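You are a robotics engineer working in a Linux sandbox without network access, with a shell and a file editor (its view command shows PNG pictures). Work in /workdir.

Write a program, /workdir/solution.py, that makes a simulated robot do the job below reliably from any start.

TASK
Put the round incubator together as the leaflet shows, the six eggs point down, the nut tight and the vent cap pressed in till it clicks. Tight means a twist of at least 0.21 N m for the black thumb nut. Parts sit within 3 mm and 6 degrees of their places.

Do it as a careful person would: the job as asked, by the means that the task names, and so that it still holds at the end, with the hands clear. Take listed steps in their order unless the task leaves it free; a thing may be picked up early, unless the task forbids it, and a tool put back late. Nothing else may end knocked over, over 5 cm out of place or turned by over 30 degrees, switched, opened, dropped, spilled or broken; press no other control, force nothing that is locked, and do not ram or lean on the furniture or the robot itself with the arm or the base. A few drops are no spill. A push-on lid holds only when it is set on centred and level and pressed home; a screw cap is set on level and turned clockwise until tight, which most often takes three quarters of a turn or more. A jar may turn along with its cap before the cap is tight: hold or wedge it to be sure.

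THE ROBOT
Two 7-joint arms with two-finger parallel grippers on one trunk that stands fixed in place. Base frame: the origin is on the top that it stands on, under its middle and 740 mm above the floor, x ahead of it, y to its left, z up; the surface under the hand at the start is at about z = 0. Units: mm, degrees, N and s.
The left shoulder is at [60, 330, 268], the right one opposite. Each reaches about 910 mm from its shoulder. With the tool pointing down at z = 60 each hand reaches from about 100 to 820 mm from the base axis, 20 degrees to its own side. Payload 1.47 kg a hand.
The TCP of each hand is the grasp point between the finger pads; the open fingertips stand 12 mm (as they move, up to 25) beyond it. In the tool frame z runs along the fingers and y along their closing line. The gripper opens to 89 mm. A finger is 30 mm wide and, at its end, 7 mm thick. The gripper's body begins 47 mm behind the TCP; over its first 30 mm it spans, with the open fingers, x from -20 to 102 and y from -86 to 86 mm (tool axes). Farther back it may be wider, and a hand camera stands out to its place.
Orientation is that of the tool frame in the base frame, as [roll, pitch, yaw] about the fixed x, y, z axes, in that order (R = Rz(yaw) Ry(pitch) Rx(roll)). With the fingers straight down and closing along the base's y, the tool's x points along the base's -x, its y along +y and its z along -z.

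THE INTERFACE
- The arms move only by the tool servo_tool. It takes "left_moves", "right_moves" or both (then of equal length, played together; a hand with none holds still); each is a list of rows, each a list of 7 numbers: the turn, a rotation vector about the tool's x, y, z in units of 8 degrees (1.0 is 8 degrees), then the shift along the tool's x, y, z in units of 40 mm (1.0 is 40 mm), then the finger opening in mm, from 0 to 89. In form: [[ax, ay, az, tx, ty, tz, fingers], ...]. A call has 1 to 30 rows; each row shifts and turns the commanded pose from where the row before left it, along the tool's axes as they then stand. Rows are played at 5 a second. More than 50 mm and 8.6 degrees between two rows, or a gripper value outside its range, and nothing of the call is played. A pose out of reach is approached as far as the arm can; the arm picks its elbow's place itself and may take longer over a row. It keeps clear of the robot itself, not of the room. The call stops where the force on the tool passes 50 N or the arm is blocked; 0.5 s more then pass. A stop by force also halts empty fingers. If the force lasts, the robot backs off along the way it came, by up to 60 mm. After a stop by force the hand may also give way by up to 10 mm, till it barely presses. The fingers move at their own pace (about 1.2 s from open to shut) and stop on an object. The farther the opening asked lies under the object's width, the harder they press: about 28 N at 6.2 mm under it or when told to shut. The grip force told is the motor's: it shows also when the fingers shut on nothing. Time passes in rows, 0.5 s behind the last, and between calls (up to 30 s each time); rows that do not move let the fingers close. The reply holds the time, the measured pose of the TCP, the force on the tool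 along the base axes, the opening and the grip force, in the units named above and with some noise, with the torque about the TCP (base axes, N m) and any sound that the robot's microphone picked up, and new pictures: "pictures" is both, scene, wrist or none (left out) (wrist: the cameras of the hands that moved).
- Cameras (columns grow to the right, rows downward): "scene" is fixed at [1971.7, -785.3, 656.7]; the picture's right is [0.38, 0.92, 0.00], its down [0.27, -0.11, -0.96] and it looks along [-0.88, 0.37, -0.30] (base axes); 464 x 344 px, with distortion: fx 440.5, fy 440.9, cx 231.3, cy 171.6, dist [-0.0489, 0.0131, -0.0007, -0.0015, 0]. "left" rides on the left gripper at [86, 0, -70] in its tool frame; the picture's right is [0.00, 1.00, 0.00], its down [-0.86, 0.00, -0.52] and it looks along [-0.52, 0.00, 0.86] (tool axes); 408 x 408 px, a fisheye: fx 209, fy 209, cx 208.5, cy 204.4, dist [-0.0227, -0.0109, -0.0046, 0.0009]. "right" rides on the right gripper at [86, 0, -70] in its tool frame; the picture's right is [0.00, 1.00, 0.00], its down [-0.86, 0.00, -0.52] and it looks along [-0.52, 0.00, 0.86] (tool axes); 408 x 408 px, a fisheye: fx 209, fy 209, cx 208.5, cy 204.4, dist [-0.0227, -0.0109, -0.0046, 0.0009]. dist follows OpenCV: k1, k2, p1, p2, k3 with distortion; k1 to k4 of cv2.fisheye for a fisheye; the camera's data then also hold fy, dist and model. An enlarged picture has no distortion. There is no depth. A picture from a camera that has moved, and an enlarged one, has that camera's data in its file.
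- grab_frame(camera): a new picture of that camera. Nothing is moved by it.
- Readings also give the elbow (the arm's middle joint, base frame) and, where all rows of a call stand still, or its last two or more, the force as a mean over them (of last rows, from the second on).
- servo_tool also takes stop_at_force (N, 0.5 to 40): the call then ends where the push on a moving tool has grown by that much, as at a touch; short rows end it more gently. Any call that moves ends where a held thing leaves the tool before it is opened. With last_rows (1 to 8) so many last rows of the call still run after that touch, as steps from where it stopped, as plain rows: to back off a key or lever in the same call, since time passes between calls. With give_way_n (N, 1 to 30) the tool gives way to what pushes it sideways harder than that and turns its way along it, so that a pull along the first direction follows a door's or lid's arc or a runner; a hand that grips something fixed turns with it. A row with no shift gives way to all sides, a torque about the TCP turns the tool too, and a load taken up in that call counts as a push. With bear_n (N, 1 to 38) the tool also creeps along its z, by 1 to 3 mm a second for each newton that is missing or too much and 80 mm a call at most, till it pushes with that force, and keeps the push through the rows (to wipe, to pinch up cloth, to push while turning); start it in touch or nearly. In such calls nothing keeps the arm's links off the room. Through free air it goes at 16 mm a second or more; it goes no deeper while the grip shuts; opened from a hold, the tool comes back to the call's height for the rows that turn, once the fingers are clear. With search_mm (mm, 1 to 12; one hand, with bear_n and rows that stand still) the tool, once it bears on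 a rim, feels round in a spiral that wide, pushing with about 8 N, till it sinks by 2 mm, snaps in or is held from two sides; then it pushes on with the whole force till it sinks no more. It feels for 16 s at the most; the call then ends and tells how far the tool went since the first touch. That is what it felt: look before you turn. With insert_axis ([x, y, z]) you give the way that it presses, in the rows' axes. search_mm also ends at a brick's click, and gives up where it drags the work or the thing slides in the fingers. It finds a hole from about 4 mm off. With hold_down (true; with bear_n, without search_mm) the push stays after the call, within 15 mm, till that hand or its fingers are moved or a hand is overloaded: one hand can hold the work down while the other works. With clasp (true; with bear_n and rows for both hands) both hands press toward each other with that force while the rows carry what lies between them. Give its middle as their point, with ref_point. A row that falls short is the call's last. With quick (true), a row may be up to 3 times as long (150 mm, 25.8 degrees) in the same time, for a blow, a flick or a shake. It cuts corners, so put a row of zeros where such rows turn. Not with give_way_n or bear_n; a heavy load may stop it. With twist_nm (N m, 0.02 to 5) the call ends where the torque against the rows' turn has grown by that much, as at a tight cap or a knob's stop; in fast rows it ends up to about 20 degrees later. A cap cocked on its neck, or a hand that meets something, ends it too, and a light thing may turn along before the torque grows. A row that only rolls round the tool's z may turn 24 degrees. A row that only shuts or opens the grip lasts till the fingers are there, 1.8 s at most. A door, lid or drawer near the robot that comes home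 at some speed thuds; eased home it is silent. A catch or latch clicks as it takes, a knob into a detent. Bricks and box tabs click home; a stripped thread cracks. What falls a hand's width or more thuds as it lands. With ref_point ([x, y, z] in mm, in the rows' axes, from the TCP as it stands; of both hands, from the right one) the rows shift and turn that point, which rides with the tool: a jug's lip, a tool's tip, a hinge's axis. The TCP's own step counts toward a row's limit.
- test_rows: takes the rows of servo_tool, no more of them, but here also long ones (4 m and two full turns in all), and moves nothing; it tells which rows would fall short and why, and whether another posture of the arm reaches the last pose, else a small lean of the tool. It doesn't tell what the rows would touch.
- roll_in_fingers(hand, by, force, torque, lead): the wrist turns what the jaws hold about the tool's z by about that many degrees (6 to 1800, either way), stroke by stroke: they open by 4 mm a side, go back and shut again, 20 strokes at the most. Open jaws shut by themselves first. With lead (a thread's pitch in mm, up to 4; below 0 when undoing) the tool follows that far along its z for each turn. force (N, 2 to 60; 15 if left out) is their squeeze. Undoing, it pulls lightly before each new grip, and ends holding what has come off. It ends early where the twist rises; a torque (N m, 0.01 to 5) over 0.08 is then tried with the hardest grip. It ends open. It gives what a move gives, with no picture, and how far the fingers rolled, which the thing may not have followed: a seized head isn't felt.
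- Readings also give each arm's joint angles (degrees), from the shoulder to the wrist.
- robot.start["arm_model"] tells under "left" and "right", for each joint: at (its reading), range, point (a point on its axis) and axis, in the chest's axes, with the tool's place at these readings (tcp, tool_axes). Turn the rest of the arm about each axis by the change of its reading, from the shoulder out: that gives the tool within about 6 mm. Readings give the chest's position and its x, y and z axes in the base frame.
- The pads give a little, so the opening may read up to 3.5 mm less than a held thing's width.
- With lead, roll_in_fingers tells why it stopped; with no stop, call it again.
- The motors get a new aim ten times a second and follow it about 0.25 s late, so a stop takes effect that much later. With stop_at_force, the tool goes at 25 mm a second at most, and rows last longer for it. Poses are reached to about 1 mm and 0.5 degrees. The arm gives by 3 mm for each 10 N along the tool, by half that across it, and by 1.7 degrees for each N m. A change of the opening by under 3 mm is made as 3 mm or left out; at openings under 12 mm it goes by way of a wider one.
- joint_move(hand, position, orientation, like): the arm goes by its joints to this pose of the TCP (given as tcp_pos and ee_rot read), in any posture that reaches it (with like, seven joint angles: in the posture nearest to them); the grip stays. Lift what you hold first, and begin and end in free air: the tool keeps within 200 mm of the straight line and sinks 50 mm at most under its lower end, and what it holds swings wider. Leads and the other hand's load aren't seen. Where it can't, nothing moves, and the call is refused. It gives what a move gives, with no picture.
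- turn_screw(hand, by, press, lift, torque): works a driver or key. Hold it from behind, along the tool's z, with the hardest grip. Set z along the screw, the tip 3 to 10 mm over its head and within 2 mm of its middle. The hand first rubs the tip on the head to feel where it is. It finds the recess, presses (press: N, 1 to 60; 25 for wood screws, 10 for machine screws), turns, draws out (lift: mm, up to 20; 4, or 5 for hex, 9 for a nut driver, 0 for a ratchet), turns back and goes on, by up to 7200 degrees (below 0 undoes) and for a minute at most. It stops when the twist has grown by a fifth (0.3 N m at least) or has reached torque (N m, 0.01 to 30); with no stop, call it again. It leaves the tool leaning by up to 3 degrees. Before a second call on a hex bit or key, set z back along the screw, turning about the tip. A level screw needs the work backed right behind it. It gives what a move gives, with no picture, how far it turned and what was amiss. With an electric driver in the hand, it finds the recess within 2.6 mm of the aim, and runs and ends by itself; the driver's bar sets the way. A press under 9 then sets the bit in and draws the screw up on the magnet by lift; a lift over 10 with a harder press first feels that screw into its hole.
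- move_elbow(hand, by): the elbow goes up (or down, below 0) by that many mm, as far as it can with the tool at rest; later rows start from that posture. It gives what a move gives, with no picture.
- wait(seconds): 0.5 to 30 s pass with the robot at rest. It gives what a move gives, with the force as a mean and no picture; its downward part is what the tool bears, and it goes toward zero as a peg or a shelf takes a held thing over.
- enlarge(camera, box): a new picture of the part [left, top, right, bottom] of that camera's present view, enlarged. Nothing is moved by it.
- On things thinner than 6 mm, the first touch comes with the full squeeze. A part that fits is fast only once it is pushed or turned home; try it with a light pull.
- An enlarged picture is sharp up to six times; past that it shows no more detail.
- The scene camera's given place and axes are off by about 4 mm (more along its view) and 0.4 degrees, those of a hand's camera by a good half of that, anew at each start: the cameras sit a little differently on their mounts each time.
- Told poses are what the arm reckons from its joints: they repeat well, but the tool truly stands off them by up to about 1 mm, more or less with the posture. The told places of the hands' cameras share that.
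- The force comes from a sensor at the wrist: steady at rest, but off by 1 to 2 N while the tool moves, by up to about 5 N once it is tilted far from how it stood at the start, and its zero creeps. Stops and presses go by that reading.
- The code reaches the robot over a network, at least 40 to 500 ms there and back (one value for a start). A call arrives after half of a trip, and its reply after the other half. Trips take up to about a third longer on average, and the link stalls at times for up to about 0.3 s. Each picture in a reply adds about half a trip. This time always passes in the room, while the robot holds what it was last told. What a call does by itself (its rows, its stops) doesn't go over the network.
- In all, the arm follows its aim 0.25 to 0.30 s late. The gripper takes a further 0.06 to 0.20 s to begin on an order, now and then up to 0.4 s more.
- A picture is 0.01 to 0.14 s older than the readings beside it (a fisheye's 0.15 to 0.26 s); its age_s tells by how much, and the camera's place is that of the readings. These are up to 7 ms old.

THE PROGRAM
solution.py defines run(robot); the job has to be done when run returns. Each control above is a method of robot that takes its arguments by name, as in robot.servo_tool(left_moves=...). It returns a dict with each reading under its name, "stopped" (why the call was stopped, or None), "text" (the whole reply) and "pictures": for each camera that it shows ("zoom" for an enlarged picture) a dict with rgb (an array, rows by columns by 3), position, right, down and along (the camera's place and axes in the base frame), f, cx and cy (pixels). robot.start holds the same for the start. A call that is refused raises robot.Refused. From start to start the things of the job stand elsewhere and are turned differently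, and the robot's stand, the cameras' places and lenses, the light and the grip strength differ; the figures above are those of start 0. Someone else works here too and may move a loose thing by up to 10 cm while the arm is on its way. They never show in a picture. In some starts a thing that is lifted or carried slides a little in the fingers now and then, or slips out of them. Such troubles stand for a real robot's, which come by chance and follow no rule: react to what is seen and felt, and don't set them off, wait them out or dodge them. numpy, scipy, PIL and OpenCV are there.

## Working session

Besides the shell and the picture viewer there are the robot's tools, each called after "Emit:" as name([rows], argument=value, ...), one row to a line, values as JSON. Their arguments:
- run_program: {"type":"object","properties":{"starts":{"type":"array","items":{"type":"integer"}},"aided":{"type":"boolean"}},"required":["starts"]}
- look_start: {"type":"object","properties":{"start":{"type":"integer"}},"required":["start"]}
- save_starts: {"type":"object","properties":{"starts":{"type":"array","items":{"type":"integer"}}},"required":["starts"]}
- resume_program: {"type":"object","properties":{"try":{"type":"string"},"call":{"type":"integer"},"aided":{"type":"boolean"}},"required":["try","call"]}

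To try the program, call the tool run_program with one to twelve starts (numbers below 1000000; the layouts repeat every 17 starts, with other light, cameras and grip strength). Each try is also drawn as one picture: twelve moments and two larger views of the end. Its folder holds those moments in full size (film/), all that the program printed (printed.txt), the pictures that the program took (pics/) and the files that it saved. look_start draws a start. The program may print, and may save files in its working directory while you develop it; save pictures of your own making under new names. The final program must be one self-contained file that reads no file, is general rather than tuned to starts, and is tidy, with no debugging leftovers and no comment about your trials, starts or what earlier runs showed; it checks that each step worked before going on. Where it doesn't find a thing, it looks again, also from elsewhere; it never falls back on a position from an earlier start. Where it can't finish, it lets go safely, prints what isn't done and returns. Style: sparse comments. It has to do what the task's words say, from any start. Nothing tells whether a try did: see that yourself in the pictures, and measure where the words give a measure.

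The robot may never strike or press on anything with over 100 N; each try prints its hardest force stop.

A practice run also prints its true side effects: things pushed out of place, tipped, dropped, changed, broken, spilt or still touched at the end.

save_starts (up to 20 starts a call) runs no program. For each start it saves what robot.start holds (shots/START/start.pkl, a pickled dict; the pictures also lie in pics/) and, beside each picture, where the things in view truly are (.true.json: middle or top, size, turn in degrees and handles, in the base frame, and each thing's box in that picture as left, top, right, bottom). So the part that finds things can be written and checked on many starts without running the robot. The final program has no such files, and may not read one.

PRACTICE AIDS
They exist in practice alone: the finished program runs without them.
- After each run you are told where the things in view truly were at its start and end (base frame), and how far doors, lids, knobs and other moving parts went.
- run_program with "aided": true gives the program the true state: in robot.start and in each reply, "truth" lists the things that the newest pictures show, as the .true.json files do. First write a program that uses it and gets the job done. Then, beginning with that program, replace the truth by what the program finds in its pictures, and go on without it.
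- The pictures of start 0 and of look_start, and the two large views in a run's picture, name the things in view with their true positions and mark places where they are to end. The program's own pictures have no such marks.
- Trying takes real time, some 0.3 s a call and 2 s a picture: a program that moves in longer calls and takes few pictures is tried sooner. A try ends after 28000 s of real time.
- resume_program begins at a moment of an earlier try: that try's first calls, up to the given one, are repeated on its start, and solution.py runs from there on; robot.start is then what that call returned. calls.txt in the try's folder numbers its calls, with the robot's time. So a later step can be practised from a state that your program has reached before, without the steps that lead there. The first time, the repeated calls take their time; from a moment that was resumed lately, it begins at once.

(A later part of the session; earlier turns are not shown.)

```bash
cd /workdir; cat src/30_world.py src/40_pictures.py src/45_fitting.py
```

```text
# ---------------------------------------------------------------- the room

def solid_distances(solids, points):
    """Distance of each point from each upright ring with rounded edges."""
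    x, y, inner, outer, bottom, top, rounding = solids.T.astype(np.float32)
    points = points.astype(np.float32)[..., None]
    radial = np.hypot(points[..., 0, :] - x, points[..., 1, :] - y)
    across = np.maximum(radial - outer + rounding, np.where(inner > 0, inner - radial, -np.inf))
    along = np.maximum(points[..., 2, :] - top, bottom - points[..., 2, :]) + rounding
    return np.hypot(np.maximum(across, 0), np.maximum(along, 0)) + np.minimum(np.maximum(across, along), 0) - rounding


def stand_distances(stand, points):
    """Distance of each point from the leaflet's board, its foot and the struts between them."""
    local = apply(inverse(stand), points)
    front, top, rear = STAND
    corners = [(front, top), (front, rear), (front + 0.65 * (top - front), rear)]
    distances = []
    for (a, b), half_width in zip(corners, (STAND_HALF_WIDTH, STAND_HALF_WIDTH, 130)):
        share = np.clip((local[..., 1:] - a) @ (b - a) / norm(b - a) ** 2, 0, 1)
        across = norm(local[..., 1:] - a - share[..., None] * (b - a))
        distances.append(np.hypot(across, np.maximum(np.abs(local[..., 0]) - half_width, 0)))
    return np.min(distances, 0) - 2


def solids_of(thing):
    solids = np.array(thing.kind.solids, float)
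    centres = apply(thing.pose, np.c_[solids[:, :2], solids[:, 4:6].mean(1)])
    half = (solids[:, 5] - solids[:, 4]) / 2
    if tilt_of(thing.pose) > 20:
        half = solids[:, 3] = np.maximum(half, solids[:, 3])
    return np.c_[centres[:, :2], solids[:, 2:4], centres[:, 2] - half, centres[:, 2] + half, solids[:, 6]]


def balls_as_solids(balls):
    x, y, z, radius = balls.T
    return np.c_[x, y, 0 * x, radius, z - radius, z + radius, radius]


def placed(balls, tool):
    """Balls in the tool frame, carried to one pose or to several."""
    centres = apply(np.asarray(tool), balls[:, :3])
    return np.concatenate([centres, np.broadcast_to(balls[:, 3:], centres.shape[:-1] + (1,))], -1)


class Obstacles:
    """What one hand has to keep clear of."""

    def __init__(self, things, stand, fixed, own):
        self.things = np.vstack([solids_of(t) for t in things] + [np.empty((0, 7))])
        self.stand, self.fixed, self.own = stand, fixed, own

    def room(self, balls, own=True, table=True):
        """The free space around each ball."""
        points = balls[..., :3]
        low, high = points.reshape(-1, 3).min(0) - 140, points.reshape(-1, 3).max(0) + 140
        solids = np.vstack([self.things, self.fixed] + [self.own] * own)
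        near = (np.abs(solids[:, :2] - (low + high)[:2] / 2) < (high - low)[:2] / 2 + solids[:, 3:4]).all(1)
        solids = solids[near & (solids[:, 5] > low[2])]
        room = np.minimum(points[..., 0] + 190, 200)
        if table:
            room = np.minimum(room, points[..., 2])
        if len(solids):
            room = np.minimum(room, solid_distances(solids, points).min(-1))
        if self.stand is not None:
            room = np.minimum(room, stand_distances(self.stand, points) - 4)
        return room - balls[..., 3]

    def tool_room(self, balls, tools):
        """The free space around the balls of a tool at each of its poses."""
        return self.room(placed(balls, tools)).min(-1)

    def arm_room(self, arm, postures):
        balls = np.array([arm.link_balls(joints) for joints in postures])
        return min(self.room(balls, own=False).min(), self.room(balls[:, :4]).min())


# ---------------------------------------------------------------- pictures

WOOD = np.array([0.30, -0.31])      # the table's log(red / green) and log(blue / green) in neutral light


@dataclass
class Eye:
    """What has been learnt about one camera."""
    mount: np.ndarray = field(default_factory=lambda: np.zeros(6))
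    casts: list = field(default_factory=list)


def ramp(value, none, full):
    return np.clip((value - none) / (full - none), 0, 1)


class Lens:
    """Where a camera stands and how it projects."""

    def __init__(self, data, eye, tool):
        self.data, self.eye, self.tool = data, eye, tool
        self.told = pose(np.array([data["right"], data["down"], data["along"]]).T, data["position"])

    def frame(self, mount=None):
        mount = self.eye.mount if mount is None else mount
        return nudged(self.told, (np.reshape(mount, (2, 3)) @ self.tool[:3, :3].T).ravel())

    def project(self, points, mount=None):
        data = self.data
        x, y, z = np.moveaxis(apply(inverse(self.frame(mount)), points), -1, 0)
        off_axis = np.maximum(np.hypot(x, y), 1e-6)
        angle = np.arctan2(off_axis, z)
        if data.get("model") == "fisheye":
            angle = np.minimum(angle, 1.4)
            radius = angle * np.polyval([*data["dist"][::-1], 1], angle ** 2)
        else:
            radius = np.tan(np.minimum(angle, 1.2))
            if data.get("dist") is not None:
                radius = radius * np.polyval([*data["dist"][1::-1], 1], np.minimum(radius, 1) ** 2)
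        scale = radius / off_axis
        return np.stack([data["cx"] + data["f"] * x * scale, data["cy"] + data.get("fy", data["f"]) * y * scale], -1)

    def scale(self, points):
        """Pixels to the millimetre."""
        return self.data["f"] / norm(points - self.told[:3, 3])


class Picture(Lens):
    def __init__(self, data, eye, tool):
        super().__init__(data, eye, tool)
        rgb = data["rgb"].astype(np.float32)
        self.wide = data.get("dist") is not None
        self.image = cv2.GaussianBlur(rgb, (0, 0), 0.8)
        red, green, blue = cv2.split(np.log(cv2.GaussianBlur(rgb, (0, 0), 1.0 if self.wide else 1.8) + 4))
        self.chroma, self.light = np.dstack([red - green, blue - green]), green
        self.clear = np.ones(green.shape, np.uint8)
        if data.get("model") == "fisheye":
            rows, columns = np.indices(green.shape)
            self.clear[np.hypot(columns - data["cx"], rows - data["cy"]) > 218] = 0
        self.shares, self.slopes = {}, {}
        self.blockers = ()          # solids that may stand between the camera and what is looked for

    def hide(self, points, margin=0):
        """Marks the picture of a convex body as not to be used."""
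        ahead = points[apply(inverse(self.told), points)[:, 2] > 5]
        if len(ahead) > 2:
            hull = cv2.convexHull(np.round(self.project(ahead)).astype(np.int32))
            cv2.fillConvexPoly(self.clear, hull, 0)
            cv2.polylines(self.clear, [hull], True, 0, 1 + 2 * int(margin * self.scale(ahead).mean()))

    def hide_balls(self, balls):
        for ball in balls[norm(balls[:, :3] - self.told[:3, 3]) > balls[:, 3] + 5]:
            self.hide(ball[:3] + ball[3] * SPHERE)

    def hide_gripper(self, tool, opening):
        tip, half = fingertip(opening), opening / 2
        for side in (-1, 1):
            for x, y, z in ((15, 7.5, (0, 22, 45)), (8, 13.5, (11, 25, 45))):
                self.hide(apply(tool, list(product((-x, x), (side * half, side * (half + y)), tip - np.array(z)))), 1.2)
        self.hide_balls(placed(gripper_balls(opening), tool)[gripper_balls(opening)[:, 3] > 6])
        self.hide(apply(tool, list(product((0, 22), np.linspace(-42, 42, 7), (-47, -58, -70)))), 1)

    def hide_solids(self, solids):
        for x, y, _, radius, bottom, top, _ in solids:
            self.hide(np.vstack([polar(radius, np.arange(0, 360, 30), z) + (x, y, 0) for z in (bottom, top)]))

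    def without(self, stand):
        """The same picture with the leaflet's stand hidden."""
        other = copy(self)
        other.clear = self.clear.copy()
        across = np.linspace(-STAND_HALF_WIDTH, STAND_HALF_WIDTH, 7)
        for end, sides in product(STAND[1:], zip(across, across[1:])) if stand else ():
            other.hide(apply(stand.pose, [(x, *yz) for x in sides for yz in np.linspace(STAND[0], end, 5)]), 3)
        return other

    def sample(self, image, pixels):
        rows = pixels.astype(np.float32).reshape((-1,) + pixels.shape[-2:])
        values = cv2.remap(image.astype(np.float32, copy=False), rows, None, cv2.INTER_LINEAR)
        return values.reshape(pixels.shape[:-1] + image.shape[2:])

    def edge_strength(self, pixels, normals, colour=None, spread=1):
        """How sharply the picture, or its share of a colour, changes along the normals; 0 where it is hidden."""
        if (colour, spread) not in self.slopes:
            image = self.image if colour is None else 100 * cv2.GaussianBlur(self.share(colour), (0, 0), 1.2)[..., None]
            down, right = np.gradient(image, axis=(0, 1))
            slopes = np.dstack([(right * right).sum(2), 2 * (right * down).sum(2), (down * down).sum(2)])
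            self.slopes[colour, spread] = cv2.blur(slopes, (spread, spread))
        slopes = self.sample(self.slopes[colour, spread] * self.clear[..., None], pixels)
        x, y = normals[..., 0], normals[..., 1]
        return np.sqrt(np.abs(slopes[..., 0] * x * x + slopes[..., 1] * x * y + slopes[..., 2] * y * y))

    def learn_cast(self):
        """Notes how the table's colour comes out in this camera."""
        pixels = self.project(plane((100, -300), (800, 300), 10, 0))
        chroma = self.sample(self.chroma, pixels)[self.sample(self.clear, pixels) > 0]
        wood = chroma[norm(chroma - WOOD) < 0.2]
        if len(wood) > 400:
            self.eye.casts.append(np.median(wood, 0) - WOOD)

    def share(self, colour):
        """How well each pixel fits a colour, from 0 to 1."""
        if colour not in self.shares:
            u, v = np.moveaxis(self.chroma - (np.median(self.eye.casts, 0) if self.eye.casts else 0), -1, 0)
            wood = ramp(u, 0.11, 0.17) * ramp(v, -0.08, -0.15) * ramp(v, -0.6, -0.5) * ramp(u + v, 0.24, 0.16)
            lit = self.light[(wood > 0.5) & (self.clear > 0)]
            light = self.light - (np.median(lit) if len(lit) > 500 else 4.5)
            neutral = ramp(np.abs(u), 0.18, 0.1) * ramp(np.abs(v + 0.04), 0.26, 0.18)
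            self.shares = {name: share.astype(np.float32) for name, share in {
                "wood": wood,
                "table": wood * ramp(u, 0.19, 0.24),
                "ground": np.maximum(wood, ramp(u, -0.04, -0.1) * ramp(v, -0.25, -0.35) * ramp(v - u, 0, -0.1)),
                "blue": ramp(v - 0.3 * u, 0.1, 0.22) * ramp(u, 0, -0.1) * ramp(v, 0.04, 0.12),
                "teal": ramp(u, -0.16, -0.32) * ramp(v, 0.12, 0.04) * ramp(v - u, 0, 0.12),
                "orange": ramp(v, -0.46, -0.62) * ramp(u, 0.2, 0.3),
                "red": ramp(u + v, 0.16, 0.32) * ramp(u, 0.2, 0.3),
                "egg": ramp(u, -0.04, -0.11) * ramp(u, -0.36, -0.28) * ramp(np.abs(v + 0.02), 0.2, 0.13)
                * ramp(light, -0.35, -0.1),
                "black": ramp(u - v, 0.4, 0.2) * ramp(np.abs(u), 0.25, 0.15) * ramp(v, 0.25, 0.15)
                * ramp(light, 0.25, 0),
                "pale": neutral * ramp(light, -0.5, -0.2),
            }.items()}
        return self.shares[colour]


SPHERE = np.vstack([polar(np.cos(e), np.arange(0, 360, 45), np.sin(e)) for e in np.linspace(-1.2, 1.2, 5)])


def plane(low, high, step, z):
    x, y = np.meshgrid(np.arange(low[0], high[0], step), np.arange(low[1], high[1], step), indexing="ij")
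    return np.dstack([x, y, np.full(x.shape, z)]).astype(float)


def disc(radius):
    size = np.arange(-np.ceil(radius), np.ceil(radius) + 1)
    return ramp(np.hypot(*np.meshgrid(size, size)), radius + 0.5, radius - 0.5).astype(np.float32)


def band(inner, outer):
    kernel = disc(outer)
    if inner > 0:
        kernel -= np.pad(disc(inner), (len(kernel) - len(disc(inner))) // 2)
    return kernel / kernel.sum()



# ---------------------------------------------------------------- fitting shapes to edges

SLACK = 0.6         # how far the views from different postures of an arm disagree


def polygon(radius, z):
    """The corners of a round part's section."""
    return polar(radius, np.linspace(0, 360, 32 if radius > 50 else 24, endpoint=False), z)


def rim_marks(radius, z, x, y):
    corners = polygon(radius, z) + (x, y, 0)
    sides, count = np.roll(corners, -1, 0) - corners, 1 + int(radius / 20)
    return np.vstack([np.c_[corners + sides * (i + 0.5) / count, sides] for i in range(count)])


def silhouette(kind, camera, count):
    """Points around a body as it is seen from the camera's place, with their tangents."""
    body = np.vstack([polygon(*section) for section in kind.outline])
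    along, *across = np.linalg.svd([kind.middle - camera])[2]
    flat = (body - camera) @ np.transpose(across) / ((body - camera) @ along)[:, None]
    corners = cv2.convexHull((1000 * flat).astype(np.float32), returnPoints=False).ravel()
    corners = np.r_[corners, corners[0]]
    way = np.r_[0, np.cumsum(norm(np.diff(flat[corners], axis=0)))]
    points, ahead, behind = (
        np.transpose([np.interp((np.arange(count) + lead) / count * way[-1] % way[-1], way, axis)
                      for axis in body[corners].T]) for lead in (0, 0.3, -0.3))
    rays = (points - camera) / norm(points - camera)[:, None]
    return np.c_[points, ahead - behind - rays * ((ahead - behind) * rays).sum(1, keepdims=True)]


def stand_marks(camera):
    """The edges of the leaflet's stand that its board does not hide from the camera's place."""
    marks, (front, top, _) = stand_points(15)[1], STAND
    board = inverse(shift(0, *front) @ turn(x=bearing(top - front)))
    points, camera = apply(board, marks[:, :3]), apply(board, camera)
    if camera[2] < 0:
        return marks[norm(points[:, 1:]) > 1]
    x, y, _ = (points + (camera - points) * points[:, 2:] / (points[:, 2:] - camera[2])).T
    return marks[(points[:, 2] > -1) | (np.abs(x) > STAND_HALF_WIDTH) | (y > norm(top - front))]


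def marks_of(thing, picture):
    """The edges that a thing should show in a picture: rows of a point and its tangent, in the thing's frame."""
    camera = apply(inverse(thing.pose), picture.told[:3, 3])
    if thing.name == "stand":
        return stand_marks(camera)
    kind = thing.kind
    marks = [silhouette(kind, camera, 64 if kind.radius < 50 else 120)] if kind.outline else []
    marks = np.vstack(marks + [rim_marks(*rim) for rim in kind.rims if camera[2] > rim[1]] + [np.empty((0, 6))])
    rays = (camera - marks[:, :3]) / norm(camera - marks[:, :3])[:, None]
    along = marks[:, None, :3] + rays[:, None] * np.cumsum(np.linspace(2.5, 7, 22))[:, None]
    seen = np.ones(len(marks), bool)
    if thing.name == "cap":
        seen &= solid_distances(np.array(kind.solids), marks[:, :3]).min(1) < 0.7
    if kind.turns:
        seen &= solid_distances(np.array(kind.solids), along).min((1, 2)) > -1
    if len(picture.blockers):
        seen &= solid_distances(picture.blockers, apply(thing.pose, along)).min((1, 2)) > 0.5
    return marks[seen] if seen.any() else marks[:1]


def drawn(marks, poses, lens):
    """Where marks fall in a picture, and their normals there."""
    pixels = lens.project(apply(poses, marks[:, :3]))
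    tangents = lens.project(apply(poses, marks[:, :3] + 0.01 * marks[:, 3:])) - pixels
    return pixels, tangents[..., ::-1] * (1, -1) / np.maximum(norm(tangents), 1e-9)[..., None]


def around(start, reach, step, turns=(0,), axes=np.eye(4)):
    """Poses shifted about in the plane of the first two axes, and turned about the third."""
    span = step * np.arange(-(reach // step), reach // step + 1)
    shifts = np.array(list(product(span, span))) @ axes[:3, :2].T
    poses = np.repeat([nudged(start, np.r_[0, 0, 0, angle * axes[:3, 2]]) for angle in turns], len(shifts), 0)
    poses[:, :3, 3] += np.tile(shifts, (len(turns), 1))
    return poses


def search(thing, pictures, reach, step, turns=(0,), axes=np.eye(4), colour=None):
    """Gives a thing the pose around its present one that lies best on the pictures' edges."""
    poses, score = around(thing.pose, reach, step, turns, axes), 0
    for picture in pictures:
        spread = 1 + 2 * int(step * picture.scale(thing.middle) / 2)
        strength = picture.edge_strength(*drawn(marks_of(thing, picture), poses, picture), colour, spread)
        score = score + (strength / (strength + 10)).mean(1)
    thing.pose = poses[np.argmax(score)]


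def nearest_edges(picture, pixels, normals, reach, colour):
    """How far along each normal the edge lies, and whether there is one."""
    offsets = np.arange(-np.ceil(reach) - 1, np.ceil(reach) + 1.1, 0.5)
    along = pixels[:, None] + normals[:, None] * offsets[:, None]
    profile = cv2.GaussianBlur(picture.edge_strength(along, normals[:, None], colour), (5, 1), 1.2)
    before, here, after = profile[:, :-2], profile[:, 1:-1], profile[:, 2:]
    peaks = here * (here >= before) * (here > after) * np.exp(-(offsets[1:-1] / reach) ** 2)
    best = np.arange(len(pixels)), np.argmax(peaks, 1)
    fine = 0.25 * (before - after)[best] / np.minimum((before - 2 * here + after)[best], -1e-6)
    clear = picture.sample(picture.clear, along).min(1) > 0.5
    return offsets[1:-1][best[1]] + fine, clear & (peaks[best] > 0) & (here[best] > 3), clear


def freedoms(x=0.0, y=0.0, z=0.0, roll=0.0, pitch=0.0, yaw=0.0, axes=np.eye(4), pivot=(0, 0, 0)):
    """The ways in which a pose may change, each as large as is usual; the pivot is given from its origin."""
    sizes = np.diag([x, y, z, roll, pitch, yaw])
    changes = sizes[sizes.any(1)] @ np.kron(np.eye(2), axes[:3, :3].T)
    changes[:, :3] += np.cross(pivot, np.radians(changes[:, 3:]))
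    return changes


def tumbling(thing, shifted, tilted):
    """The freedoms of a thing that may lie any way."""
    return freedoms(shifted, shifted, shifted, tilted, tilted, 3 * bool(thing.kind.turns), thing.pose,
                    thing.middle - thing.pose[:3, 3])


def fit(thing, pictures, freedom, reaches=(2.5, 1.5, 1.0, 0.7), colour=None, calibrate=False):
    """Moves a thing, and with calibrate the camera on its mount, onto the edges; gives the share that it meets."""
    mounting = freedoms(2.5, 2.5, 2.5, 0.3, 0.3, 0.3)
    start, count = thing.pose, len(freedom)
    # Close views from different postures of the arm may each be off by a little.
    loose = [picture for picture in pictures if not picture.wide and len(pictures) > 1 and not calibrate]
    values = np.zeros(count + 6 * calibrate + 2 * len(loose))
    if calibrate:
        values[count:] = pictures[0].eye.mount / np.diag(mounting)

    def slack(picture, values):
        if picture not in loose:
            return 0
        return SLACK * picture.scale(start[:3, 3]) * values[count:].reshape(-1, 2)[loose.index(picture)]

    def misses(values):
        moved = nudged(start, values[:count] @ freedom)
        mount = values[count:] @ mounting if calibrate else None
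        return np.concatenate([((picture.project(apply(moved, points), mount) + slack(picture, values) - edges) * normals).sum(1)
                               for picture, points, edges, normals in matches])

    for reach in reaches:
        matches, widths, expected = [], [], 0
        for picture in pictures:
            marks = marks_of(thing, picture)
            pixels, normals = drawn(marks, thing.pose, picture)
            pixels += slack(picture, values)
            width = max(1.5, reach * picture.scale(thing.pose[:3, 3]))
            offsets, found, clear = nearest_edges(picture, pixels, normals, width, colour)
            if found.any():
                matches.append((picture, marks[found, :3], (pixels + normals * offsets[:, None])[found], normals[found]))
                widths += [width] * found.sum()
            expected += clear.sum()
        if len(widths) < 12:
            return 0.0
        widths, miss = np.array(widths), misses(values)
        slopes = np.transpose([(misses(values + 0.01 * unit) - miss) / 0.01 for unit in np.eye(len(values))])
        change = np.zeros(len(values))
        for _ in range(8):
            weights = 0.3 / (0.15 + (0.3 * widths) ** 2 * (0.3 + ((miss + slopes @ change) / (0.3 * widths)) ** 2))
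            change = -np.linalg.solve(slopes.T * weights @ slopes + np.eye(len(values)), slopes.T * weights @ miss + values)
        values = values + change
        thing.pose = nudged(start, values[:count] @ freedom)
        if calibrate:
            pictures[0].eye.mount = values[count:] @ mounting
    return float(np.exp(-(misses(values) / (0.6 * widths)) ** 2).sum() / max(expected, 30))
```

```bash
cd /workdir; cat src/50_finding.py src/60_rig.py
```

```text
# ---------------------------------------------------------------- finding things

class Table:
    """Where the table top reaches, and where it has been seen bare."""
    STEP = 5

    def __init__(self, pictures):
        self.grid = plane((-300, -1000), (1400, 1000), self.STEP, 0)
        views = sum(p.sample(p.share("table") * p.clear, p.project(self.grid)) > 0.6 for p in pictures)
        bare = cv2.morphologyEx(np.uint8(views >= 2), cv2.MORPH_OPEN, np.ones((7, 7)))
        _, patches, sizes, _ = cv2.connectedComponentsWithStats(bare)
        if len(sizes) < 2:
            raise Trouble("the table is not in sight")
        top = np.zeros_like(bare)
        cv2.fillConvexPoly(top, cv2.convexHull(cv2.findNonZero(np.uint8(patches == 1 + np.argmax(sizes[1:, 4])))), 1)
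        self.bare = views >= 1
        inward, outward = (cv2.distanceTransform(area, cv2.DIST_L2, 5) for area in (top, 1 - top))
        self.inside = self.STEP * (inward - outward)

    def depth(self, points):
        """How far inside the edge the points lie."""
        cells = np.round((points[..., :2] - self.grid[0, 0, :2]) / self.STEP).astype(int)
        cells = np.clip(cells, 0, np.array(self.inside.shape) - 1)
        return self.inside[cells[..., 0], cells[..., 1]]


def stand_points(spacing):
    """Points on the stand's board and foot, and rows of a point and its tangent along their edges."""
    across = np.linspace(-STAND_HALF_WIDTH, STAND_HALF_WIDTH, round(420 / spacing) + 1)
    faces, edges = [], []
    for end in STAND[1:]:
        side = np.linspace(STAND[0], end, round(norm(end - STAND[0]) / spacing) + 1)
        along = np.r_[0, end - STAND[0]] / norm(end - STAND[0])
        faces += [(x, *yz) for x in across for yz in side]
        edges += [(x, *yz, *along) for x in across[[0, -1]] for yz in side[1:-1]]
        edges += [(x, *yz, 1, 0, 0) for x in across[1:-1] for yz in side[[0, -1]]]
    return np.array(faces), np.array(edges)


def fit_stand(stand, pictures):
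    """Fits the stand with its lowest corner on the table; gives a score for the edges that are met."""
    shares = []
    for reaches, colour in ((7, 6), "ground"), ((8, 6, 5), None), ((5, 4), None):
        stand.pose = upward(stand.pose, -apply(stand.pose, stand_points(50)[0])[:, 2].min())
        shares.append(fit(stand, pictures, freedoms(5, 5, 0, 2, 2, 2), reaches, colour))
    return shares[0] / 2 + shares[2]


def find_stand(pictures, table, last=None):
    """The leaflet's stand: it is pale, has long straight edges, and no ground shows through it."""
    step, rim, brush = 3 * table.STEP, 20, np.ones((5, 5))
    cells = np.array([table.grid[::3, ::3] + (0, 0, z) for z in range(0, 330, step)])
    through = pale = border = 0
    for picture in pictures:
        ground, sheet = (cv2.morphologyEx(np.uint8(picture.share(colour) * picture.clear > 0.5), cv2.MORPH_OPEN, brush)
                         for colour in ("ground", "pale"))
        off_edge = cv2.distanceTransform(1 - (cv2.dilate(ground, brush) & cv2.dilate(sheet, brush)), cv2.DIST_L2, 3)
        pixels, scale = picture.project(cells), picture.scale(cells)
        through = through + (picture.sample(cv2.distanceTransform(ground, cv2.DIST_L2, 3), pixels) > 12 * scale)
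        pale = pale + picture.sample(sheet, pixels)
        border = border + (picture.sample(99 - off_edge, pixels) > 99 - 8 * scale)
    solid = np.float32(np.minimum(pale, 3) / 6 - np.minimum(through, 2))
    border = np.float32(np.minimum(border, 5) / 5 * (through == 0))
    places = cells[0, rim:-rim, rim:-rim]
    beyond = table.depth(places) < -40

    def gathered(volume, points):
        steps = np.clip(np.round(points / step).astype(int), (-rim, -rim, 0), (rim, rim, len(volume) - 1))
        return sum(volume[z, rim + x:, rim + y:][:len(places), :places.shape[1]] for x, y, z in steps) / len(steps)

    faces, edges = stand_points(50)
    guesses = []
    for roll, heading in product((0, 10, -10, 60, 75, 90, 120, -99), range(0, 360, 6)):
        turned = turn(z=heading) @ turn(x=roll)
        turned[2, 3] = -apply(turned, faces)[:, 2].min()
        score = gathered(solid, apply(turned, faces)) + gathered(border, apply(turned, edges[:, :3])) - 9 * beyond
        place = places[np.unravel_index(np.argmax(score), score.shape)]
        guesses.append((score.max() - abs(roll) / 1000, Thing("stand", shift(*place) @ turned)))

    def refined(guess):
        score, stand = guess
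        fit(stand, pictures, freedoms(15, 15, 3, 3, 2, 4), (20, 14, 10, 7), "ground")
        return fit_stand(stand, pictures) + 0.3 * score

    guesses = sorted(guesses, key=lambda guess: -guess[0])[:10]
    score, stand = max(guesses + [(guesses[0][0], copy(last))] * bool(last), key=refined)
    return stand if score > 0.45 else None


def find_holder(pictures, table, others):
    """The egg holder: a pale plate with six wells."""
    pale = sum(p.sample(p.share("pale") * p.clear, p.project(table.grid + (0, 0, 10))) for p in pictures)
    covered = np.float32(np.minimum(pale, 3) / 3 * (table.inside > 0) - table.bare)
    for other in others:
        covered[norm(table.grid - other.pose[:3, 3]) < other.kind.radius] = 0
    best = (0.3, None)
    for heading in range(0, 180, 5):
        local = apply(turn(z=-heading), plane((-120, -120), (121, 121), table.STEP, 0))
        plate = np.float32((np.abs(local[..., :2]) < (98, 64)).all(-1))
        score = cv2.filter2D(covered, -1, plate / plate.sum())
        if score.max() > best[0]:
            place = table.grid[np.unravel_index(np.argmax(score), score.shape)]
            best = score.max(), Thing("holder", shift(*place) @ turn(z=heading))
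    if best[1]:
        search(best[1], pictures, 12, 3, (-6, -3, 0, 3, 6))
        fit(best[1], pictures, freedoms(4, 4, yaw=3), (3, 2))
    return best[1]


def spots(name, pictures, table, others, centre=(490, 0, 0), reach=760, count=4):
    """The likeliest places where a kind of thing stands beside the others, as (score, position), best first."""
    kind = KINDS[name]
    step = 2.0 if reach < 200 and kind.radius < 50 else 4.0
    height = {"carousel": 14, "dome": 90}.get(name, kind.middle[2])
    grid = plane(np.subtract(centre, reach), np.add(centre, reach), step, centre[2] + height)
    core = band(17 * (name == "dome") / step, np.interp(kind.radius, (15, 21, 24), (0.55, 0.8, 1)) * kind.radius / step)
    halo = band((kind.radius + 6) / step, (kind.radius + 16) / step)
    hits, bare = [], []
    for picture in pictures:
        pixels = picture.project(grid)
        clear = picture.sample(picture.clear, pixels)
        colour, wood = (picture.sample(picture.share(colour), pixels) * clear for colour in (kind.colour, "wood"))
        beside = clear - wood if name == "nut" else colour
        hits.append(cv2.filter2D(colour, -1, core) / np.maximum(cv2.filter2D(clear, -1, core), 0.7)
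                    - cv2.filter2D(beside, -1, halo) / np.maximum(cv2.filter2D(clear, -1, halo), 0.3) / 2)
        bare.append(cv2.filter2D(wood, -1, core))
    best = min(3, (len(pictures) + 1) // 2)
    score = np.sort(hits, 0)[-best:].mean(0) - np.sort(bare, 0)[-best:].mean(0) ** 2 - 9 * (table.depth(grid) < 0)
    for other in others:
        if other.name != "holder" or name != "egg":
            for x, y, _, radius, *_ in solids_of(other):
                score[np.hypot(grid[..., 0] - x, grid[..., 1] - y) < radius + kind.radius - 12] = -9
    found = []
    for _ in range(count):
        cell = np.unravel_index(np.argmax(score), score.shape)
        found.append((float(score[cell]), np.r_[grid[cell][:2], centre[2]]))
        score[norm(grid - grid[cell]) < 1.6 * kind.radius] = -9
    return found


def best_views(thing, pictures, count=5):
    def worth(picture):
        pixels = picture.project(thing.middle + thing.kind.radius * SPHERE)
        return picture.sample(picture.clear, pixels).mean() ** 2 * picture.scale(thing.middle)
    return sorted(pictures, key=worth)[-count:]


def match(thing, pictures, reach=9, turned=False):
    """Fits a thing that is about where it is thought to be, at its known height; gives the share of its edges that are met."""
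    pictures, kind, level = best_views(thing, pictures), thing.kind, thing.pose[2, 3]
    if turned and kind.turns:
        search(thing, pictures, 40, 4, colour=kind.colour)
        search(thing, pictures, reach, 3, np.arange(-180 / kind.turns, 180 / kind.turns, 3))
    yaw = 3 * bool(kind.turns)
    search(thing, pictures, reach, 3, colour=kind.colour)
    fit(thing, pictures, freedoms(4, 4, yaw=yaw), (5, 3), kind.colour)
    search(thing, pictures, 6.5, np.clip(2 / pictures[-1].scale(thing.middle), 0.8, 3))
    met = fit(thing, pictures, freedoms(4, 4, 0.6, yaw=yaw))
    thing.pose = upward(thing.pose, level - thing.pose[2, 3])
    if turned and thing.name == "base":
        def panel(base):
            points = apply(base, [(110, y, 40) for y in (-20, 0, 20)])
            return sum(p.sample(p.share("teal"), p.project(points)).sum() for p in pictures)
        thing.pose = max((thing.pose @ turn(z=angle) for angle in (0, 120, 240)), key=panel)
    return met


def best_of(thing, starts, judge):
    """Gives a thing the best pose that is reached from one of the starts, without spinning it about its axis."""
    trials = [Thing(thing.name, start) for start in starts]
    met, best = max(((judge(trial), trial.pose) for trial in trials), key=lambda pair: pair[0])
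    thing.pose = best if thing.kind.turns else best @ turn(z=bearing((inverse(best) @ thing.pose)[:, 0]))
    return met


def match_on_table(thing, pictures):
    """Finds out whether a thing stands, lies or is upside down, and where exactly."""
    kind, place, pictures = thing.kind, thing.middle[:2], best_views(thing, pictures)

    def judge(trial):
        met = match(trial, pictures)
        if trial.stance == "lying":
            rolling = freedoms(2, 2, 0.6, 0, 1.5, 20, turn(z=bearing(trial.pose[:, 2])), trial.middle - trial.pose[:3, 3])
            met = fit(trial, pictures, rolling, (4, 3, 2, 1.5, 1, 0.7, 0.7))
            trial.pose = kind.resting(trial.pose, *trial.middle[:2])
            met -= abs(tilt_of(trial.pose) - kind.lies[0]) / 250
        return met - 0.07 * (trial.stance != "upright") - 0.04 * (len(marks_of(trial, pictures[-1])) <= 64)

    starts, close = [kind.resting(levelled(thing.pose), *place)], not pictures[-1].wide
    if kind.lies and not (close and match(Thing(thing.name, starts[0]), pictures) > 0.8):
        starts += [kind.resting(turn(z=angle) @ turn(y=tilt), *place) for angle in range(0, 360, 45) for tilt in kind.lies]
        starts += [kind.resting(turn(x=180), *place)] * close
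    return best_of(thing, starts, judge)


def match_in_well(thing, pictures):
    """Finds out where an egg stands in the holder, and how it leans."""
    pictures = best_views(thing, pictures)

    def judge(trial):
        match(trial, pictures)
        return fit(trial, pictures, freedoms(2, 2, 0.5, 7, 7, pivot=trial.kind.middle), (3, 2.5, 2, 1.5, 1, 0.7, 0.7))

    return best_of(thing, [shift(*thing.middle[:2], 4)], judge)


def match_any_way(thing, pictures):
    """Finds out from several sides how a thing lies whose middle is about known."""
    kind, pictures = thing.kind, best_views(thing, pictures)
    tilts = (45, 90, 135, 170) if kind.lies else (10,)

    def judge(trial):
        if kind.turns:
            search(trial, pictures, 12, 4, np.arange(0, 360 / kind.turns, 5), trial.pose)
        fit(trial, pictures, tumbling(trial, 4, 10), (7, 5, 3), kind.colour)
        return fit(trial, pictures, tumbling(trial, 3, 8), (3, 2.5, 2, 1.5, 1, 0.7)) - tilt_of(trial.pose) / 3000

    return best_of(thing, [shift(*thing.middle) @ turn(z=heading) @ turn(y=tilt) @ shift(*-kind.middle)
                           for tilt, heading in [(0, 0), *product(tilts, range(0, 360, 45))]], judge)


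# ---------------------------------------------------------------- the controls

class Rig:
    """The robot's controls in terms of poses and pictures."""

    def __init__(self, robot):
        self.robot, self.readings = robot, robot.start
        self.arms = {hand: Arm(robot.start["arm_model"][hand], robot.start) for hand in HANDS}
        self.eyes = {camera: Eye() for camera in (*HANDS, "scene")}
        self.lenses = {hand: Lens(robot.start["pictures"][hand], self.eyes[hand], self.tool(hand)) for hand in HANDS}
        self.opening = dict.fromkeys(HANDS, 89.0)

    def call(self, control, **arguments):
        try:
            reply = getattr(self.robot, control)(**arguments)
        except self.robot.Refused as refusal:
            raise Trouble(f"{control} was refused: {refusal}") from refusal
        self.readings = {**self.readings, **reply}
        return reply

    def read(self, hand, name):
        return np.array(self.readings[f"{hand}_{name}"], float)

    def tool(self, hand):
        rotation = Rotation.from_euler("xyz", self.read(hand, "ee_rot"), degrees=True)
        return pose(rotation.as_matrix(), self.read(hand, "tcp_pos"))

    def joints(self, hand):
        return self.read(hand, "joint angles")

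    def width(self, hand):
        return float(self.read(hand, "gripper_width"))

    def gripping(self, hand):
        return self.read(hand, "grip_force") > 4 and self.width(hand) > 15

    def rows(self, hand, path):
        steps = [inverse(a) @ b for a, b in zip([self.tool(hand), *path], path)]
        return [[*(rotation_vector(step) / 8).tolist(), *(step[:3, 3] / 40).tolist(), float(self.opening[hand])]
                for step in steps]

    def move(self, hand, *waypoints, stride=45.0, twirl=8.0, **options):
        """Goes straight from waypoint to waypoint; gives the last reply."""
        rows = self.rows(hand, spaced([self.tool(hand), *waypoints], stride, twirl))
        rows.append([0.0] * 6 + rows[-1][6:])
        for first in range(0, len(rows), 30):
            reply = self.call("servo_tool", **{f"{hand}_moves": rows[first:first + 30]}, **options)
            if reply["stopped"] or "out of reach" in reply["text"]:
                break
        return reply

    def go(self, hand, *waypoints, within=3.0, **options):
        """Moves through free air, and makes sure that the tool has arrived."""
        end = waypoints[-1]
        for _ in range(3):
            stopped = self.move(hand, *waypoints, **options)["stopped"]
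            miss = norm(self.tool(hand)[:3, 3] - end[:3, 3]) + norm(rotation_vector(inverse(end) @ self.tool(hand)))
            if stopped or miss > 25:
                raise Trouble(f"the {hand} hand did not get through: {stopped or 'out of reach'}")
            if miss < within:
                return
            waypoints = [end]
        if miss > within + 3:
            raise Trouble(f"the {hand} hand falls short")

    def creep(self, hand, step, twist=0.0):
        """Shifts the commanded pose a little along the base axes and turns it about the tool's z; gives the reply."""
        row = [0.0, 0.0, twist / 24, *(self.tool(hand)[:3, :3].T @ step / 120).tolist(), float(self.opening[hand])]
        return self.call("servo_tool", **{f"{hand}_moves": [row] * 3})

    def can_follow(self, hand, path):
        path = path[::-1][::len(path) // 30 + 1][::-1]
        return f"{hand} hand would fall short" not in self.call("test_rows", **{f"{hand}_moves": self.rows(hand, path)})

    def swing(self, hand, target, like):
        """Goes by the joints, high over the table."""
        orientation = Rotation.from_matrix(target[:3, :3]).as_euler("xyz", degrees=True)
        reply = self.call("joint_move", hand=hand, position=target[:3, 3].tolist(), orientation=orientation.tolist(),
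                          like=like.tolist())
        if reply["stopped"]:
            raise Trouble(f"the {hand} arm was stopped: {reply['stopped']}")

    def grip(self, hand, opening):
        self.opening[hand] = opening
        self.call("servo_tool", **{f"{hand}_moves": [[0.0] * 6 + [float(opening)]]})
        return self.width(hand)

    def frame(self, hand):
        """A hand camera's whole view, without the robot."""
        picture = Picture(self.call("grab_frame", camera=hand)["pictures"][hand], self.eyes[hand], self.tool(hand))
        picture.hide_solids(MAST)
        for side, arm in self.arms.items():
            picture.hide_gripper(self.tool(side), self.width(side))
            picture.hide_balls(arm.link_balls(self.joints(side))[7 * (side == hand):])
            picture.hide_solids(arm.column)
        picture.learn_cast()
        return picture

    def zoom(self, hand, centre, radius):
        """An enlarged view of a ball of space, without the fingers."""
        lens = self.lenses[hand]
        centre = apply(lens.tool @ inverse(self.tool(hand)), centre)
        size = np.array(lens.data["rgb"].shape[1::-1])
        half = np.clip(lens.data["f"] * np.arctan(radius * lens.scale(centre) / lens.data["f"]), 34, 125)
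        middle = np.clip(lens.project(centre), half, size - half)
        box = np.r_[middle - half, middle + half].round().astype(int).tolist()
        data = self.call("enlarge", camera=hand, box=box)["pictures"]["zoom"]
        picture = Picture(data, self.eyes[hand], self.tool(hand))
        picture.hide_gripper(self.tool(hand), self.width(hand))
        return picture
```

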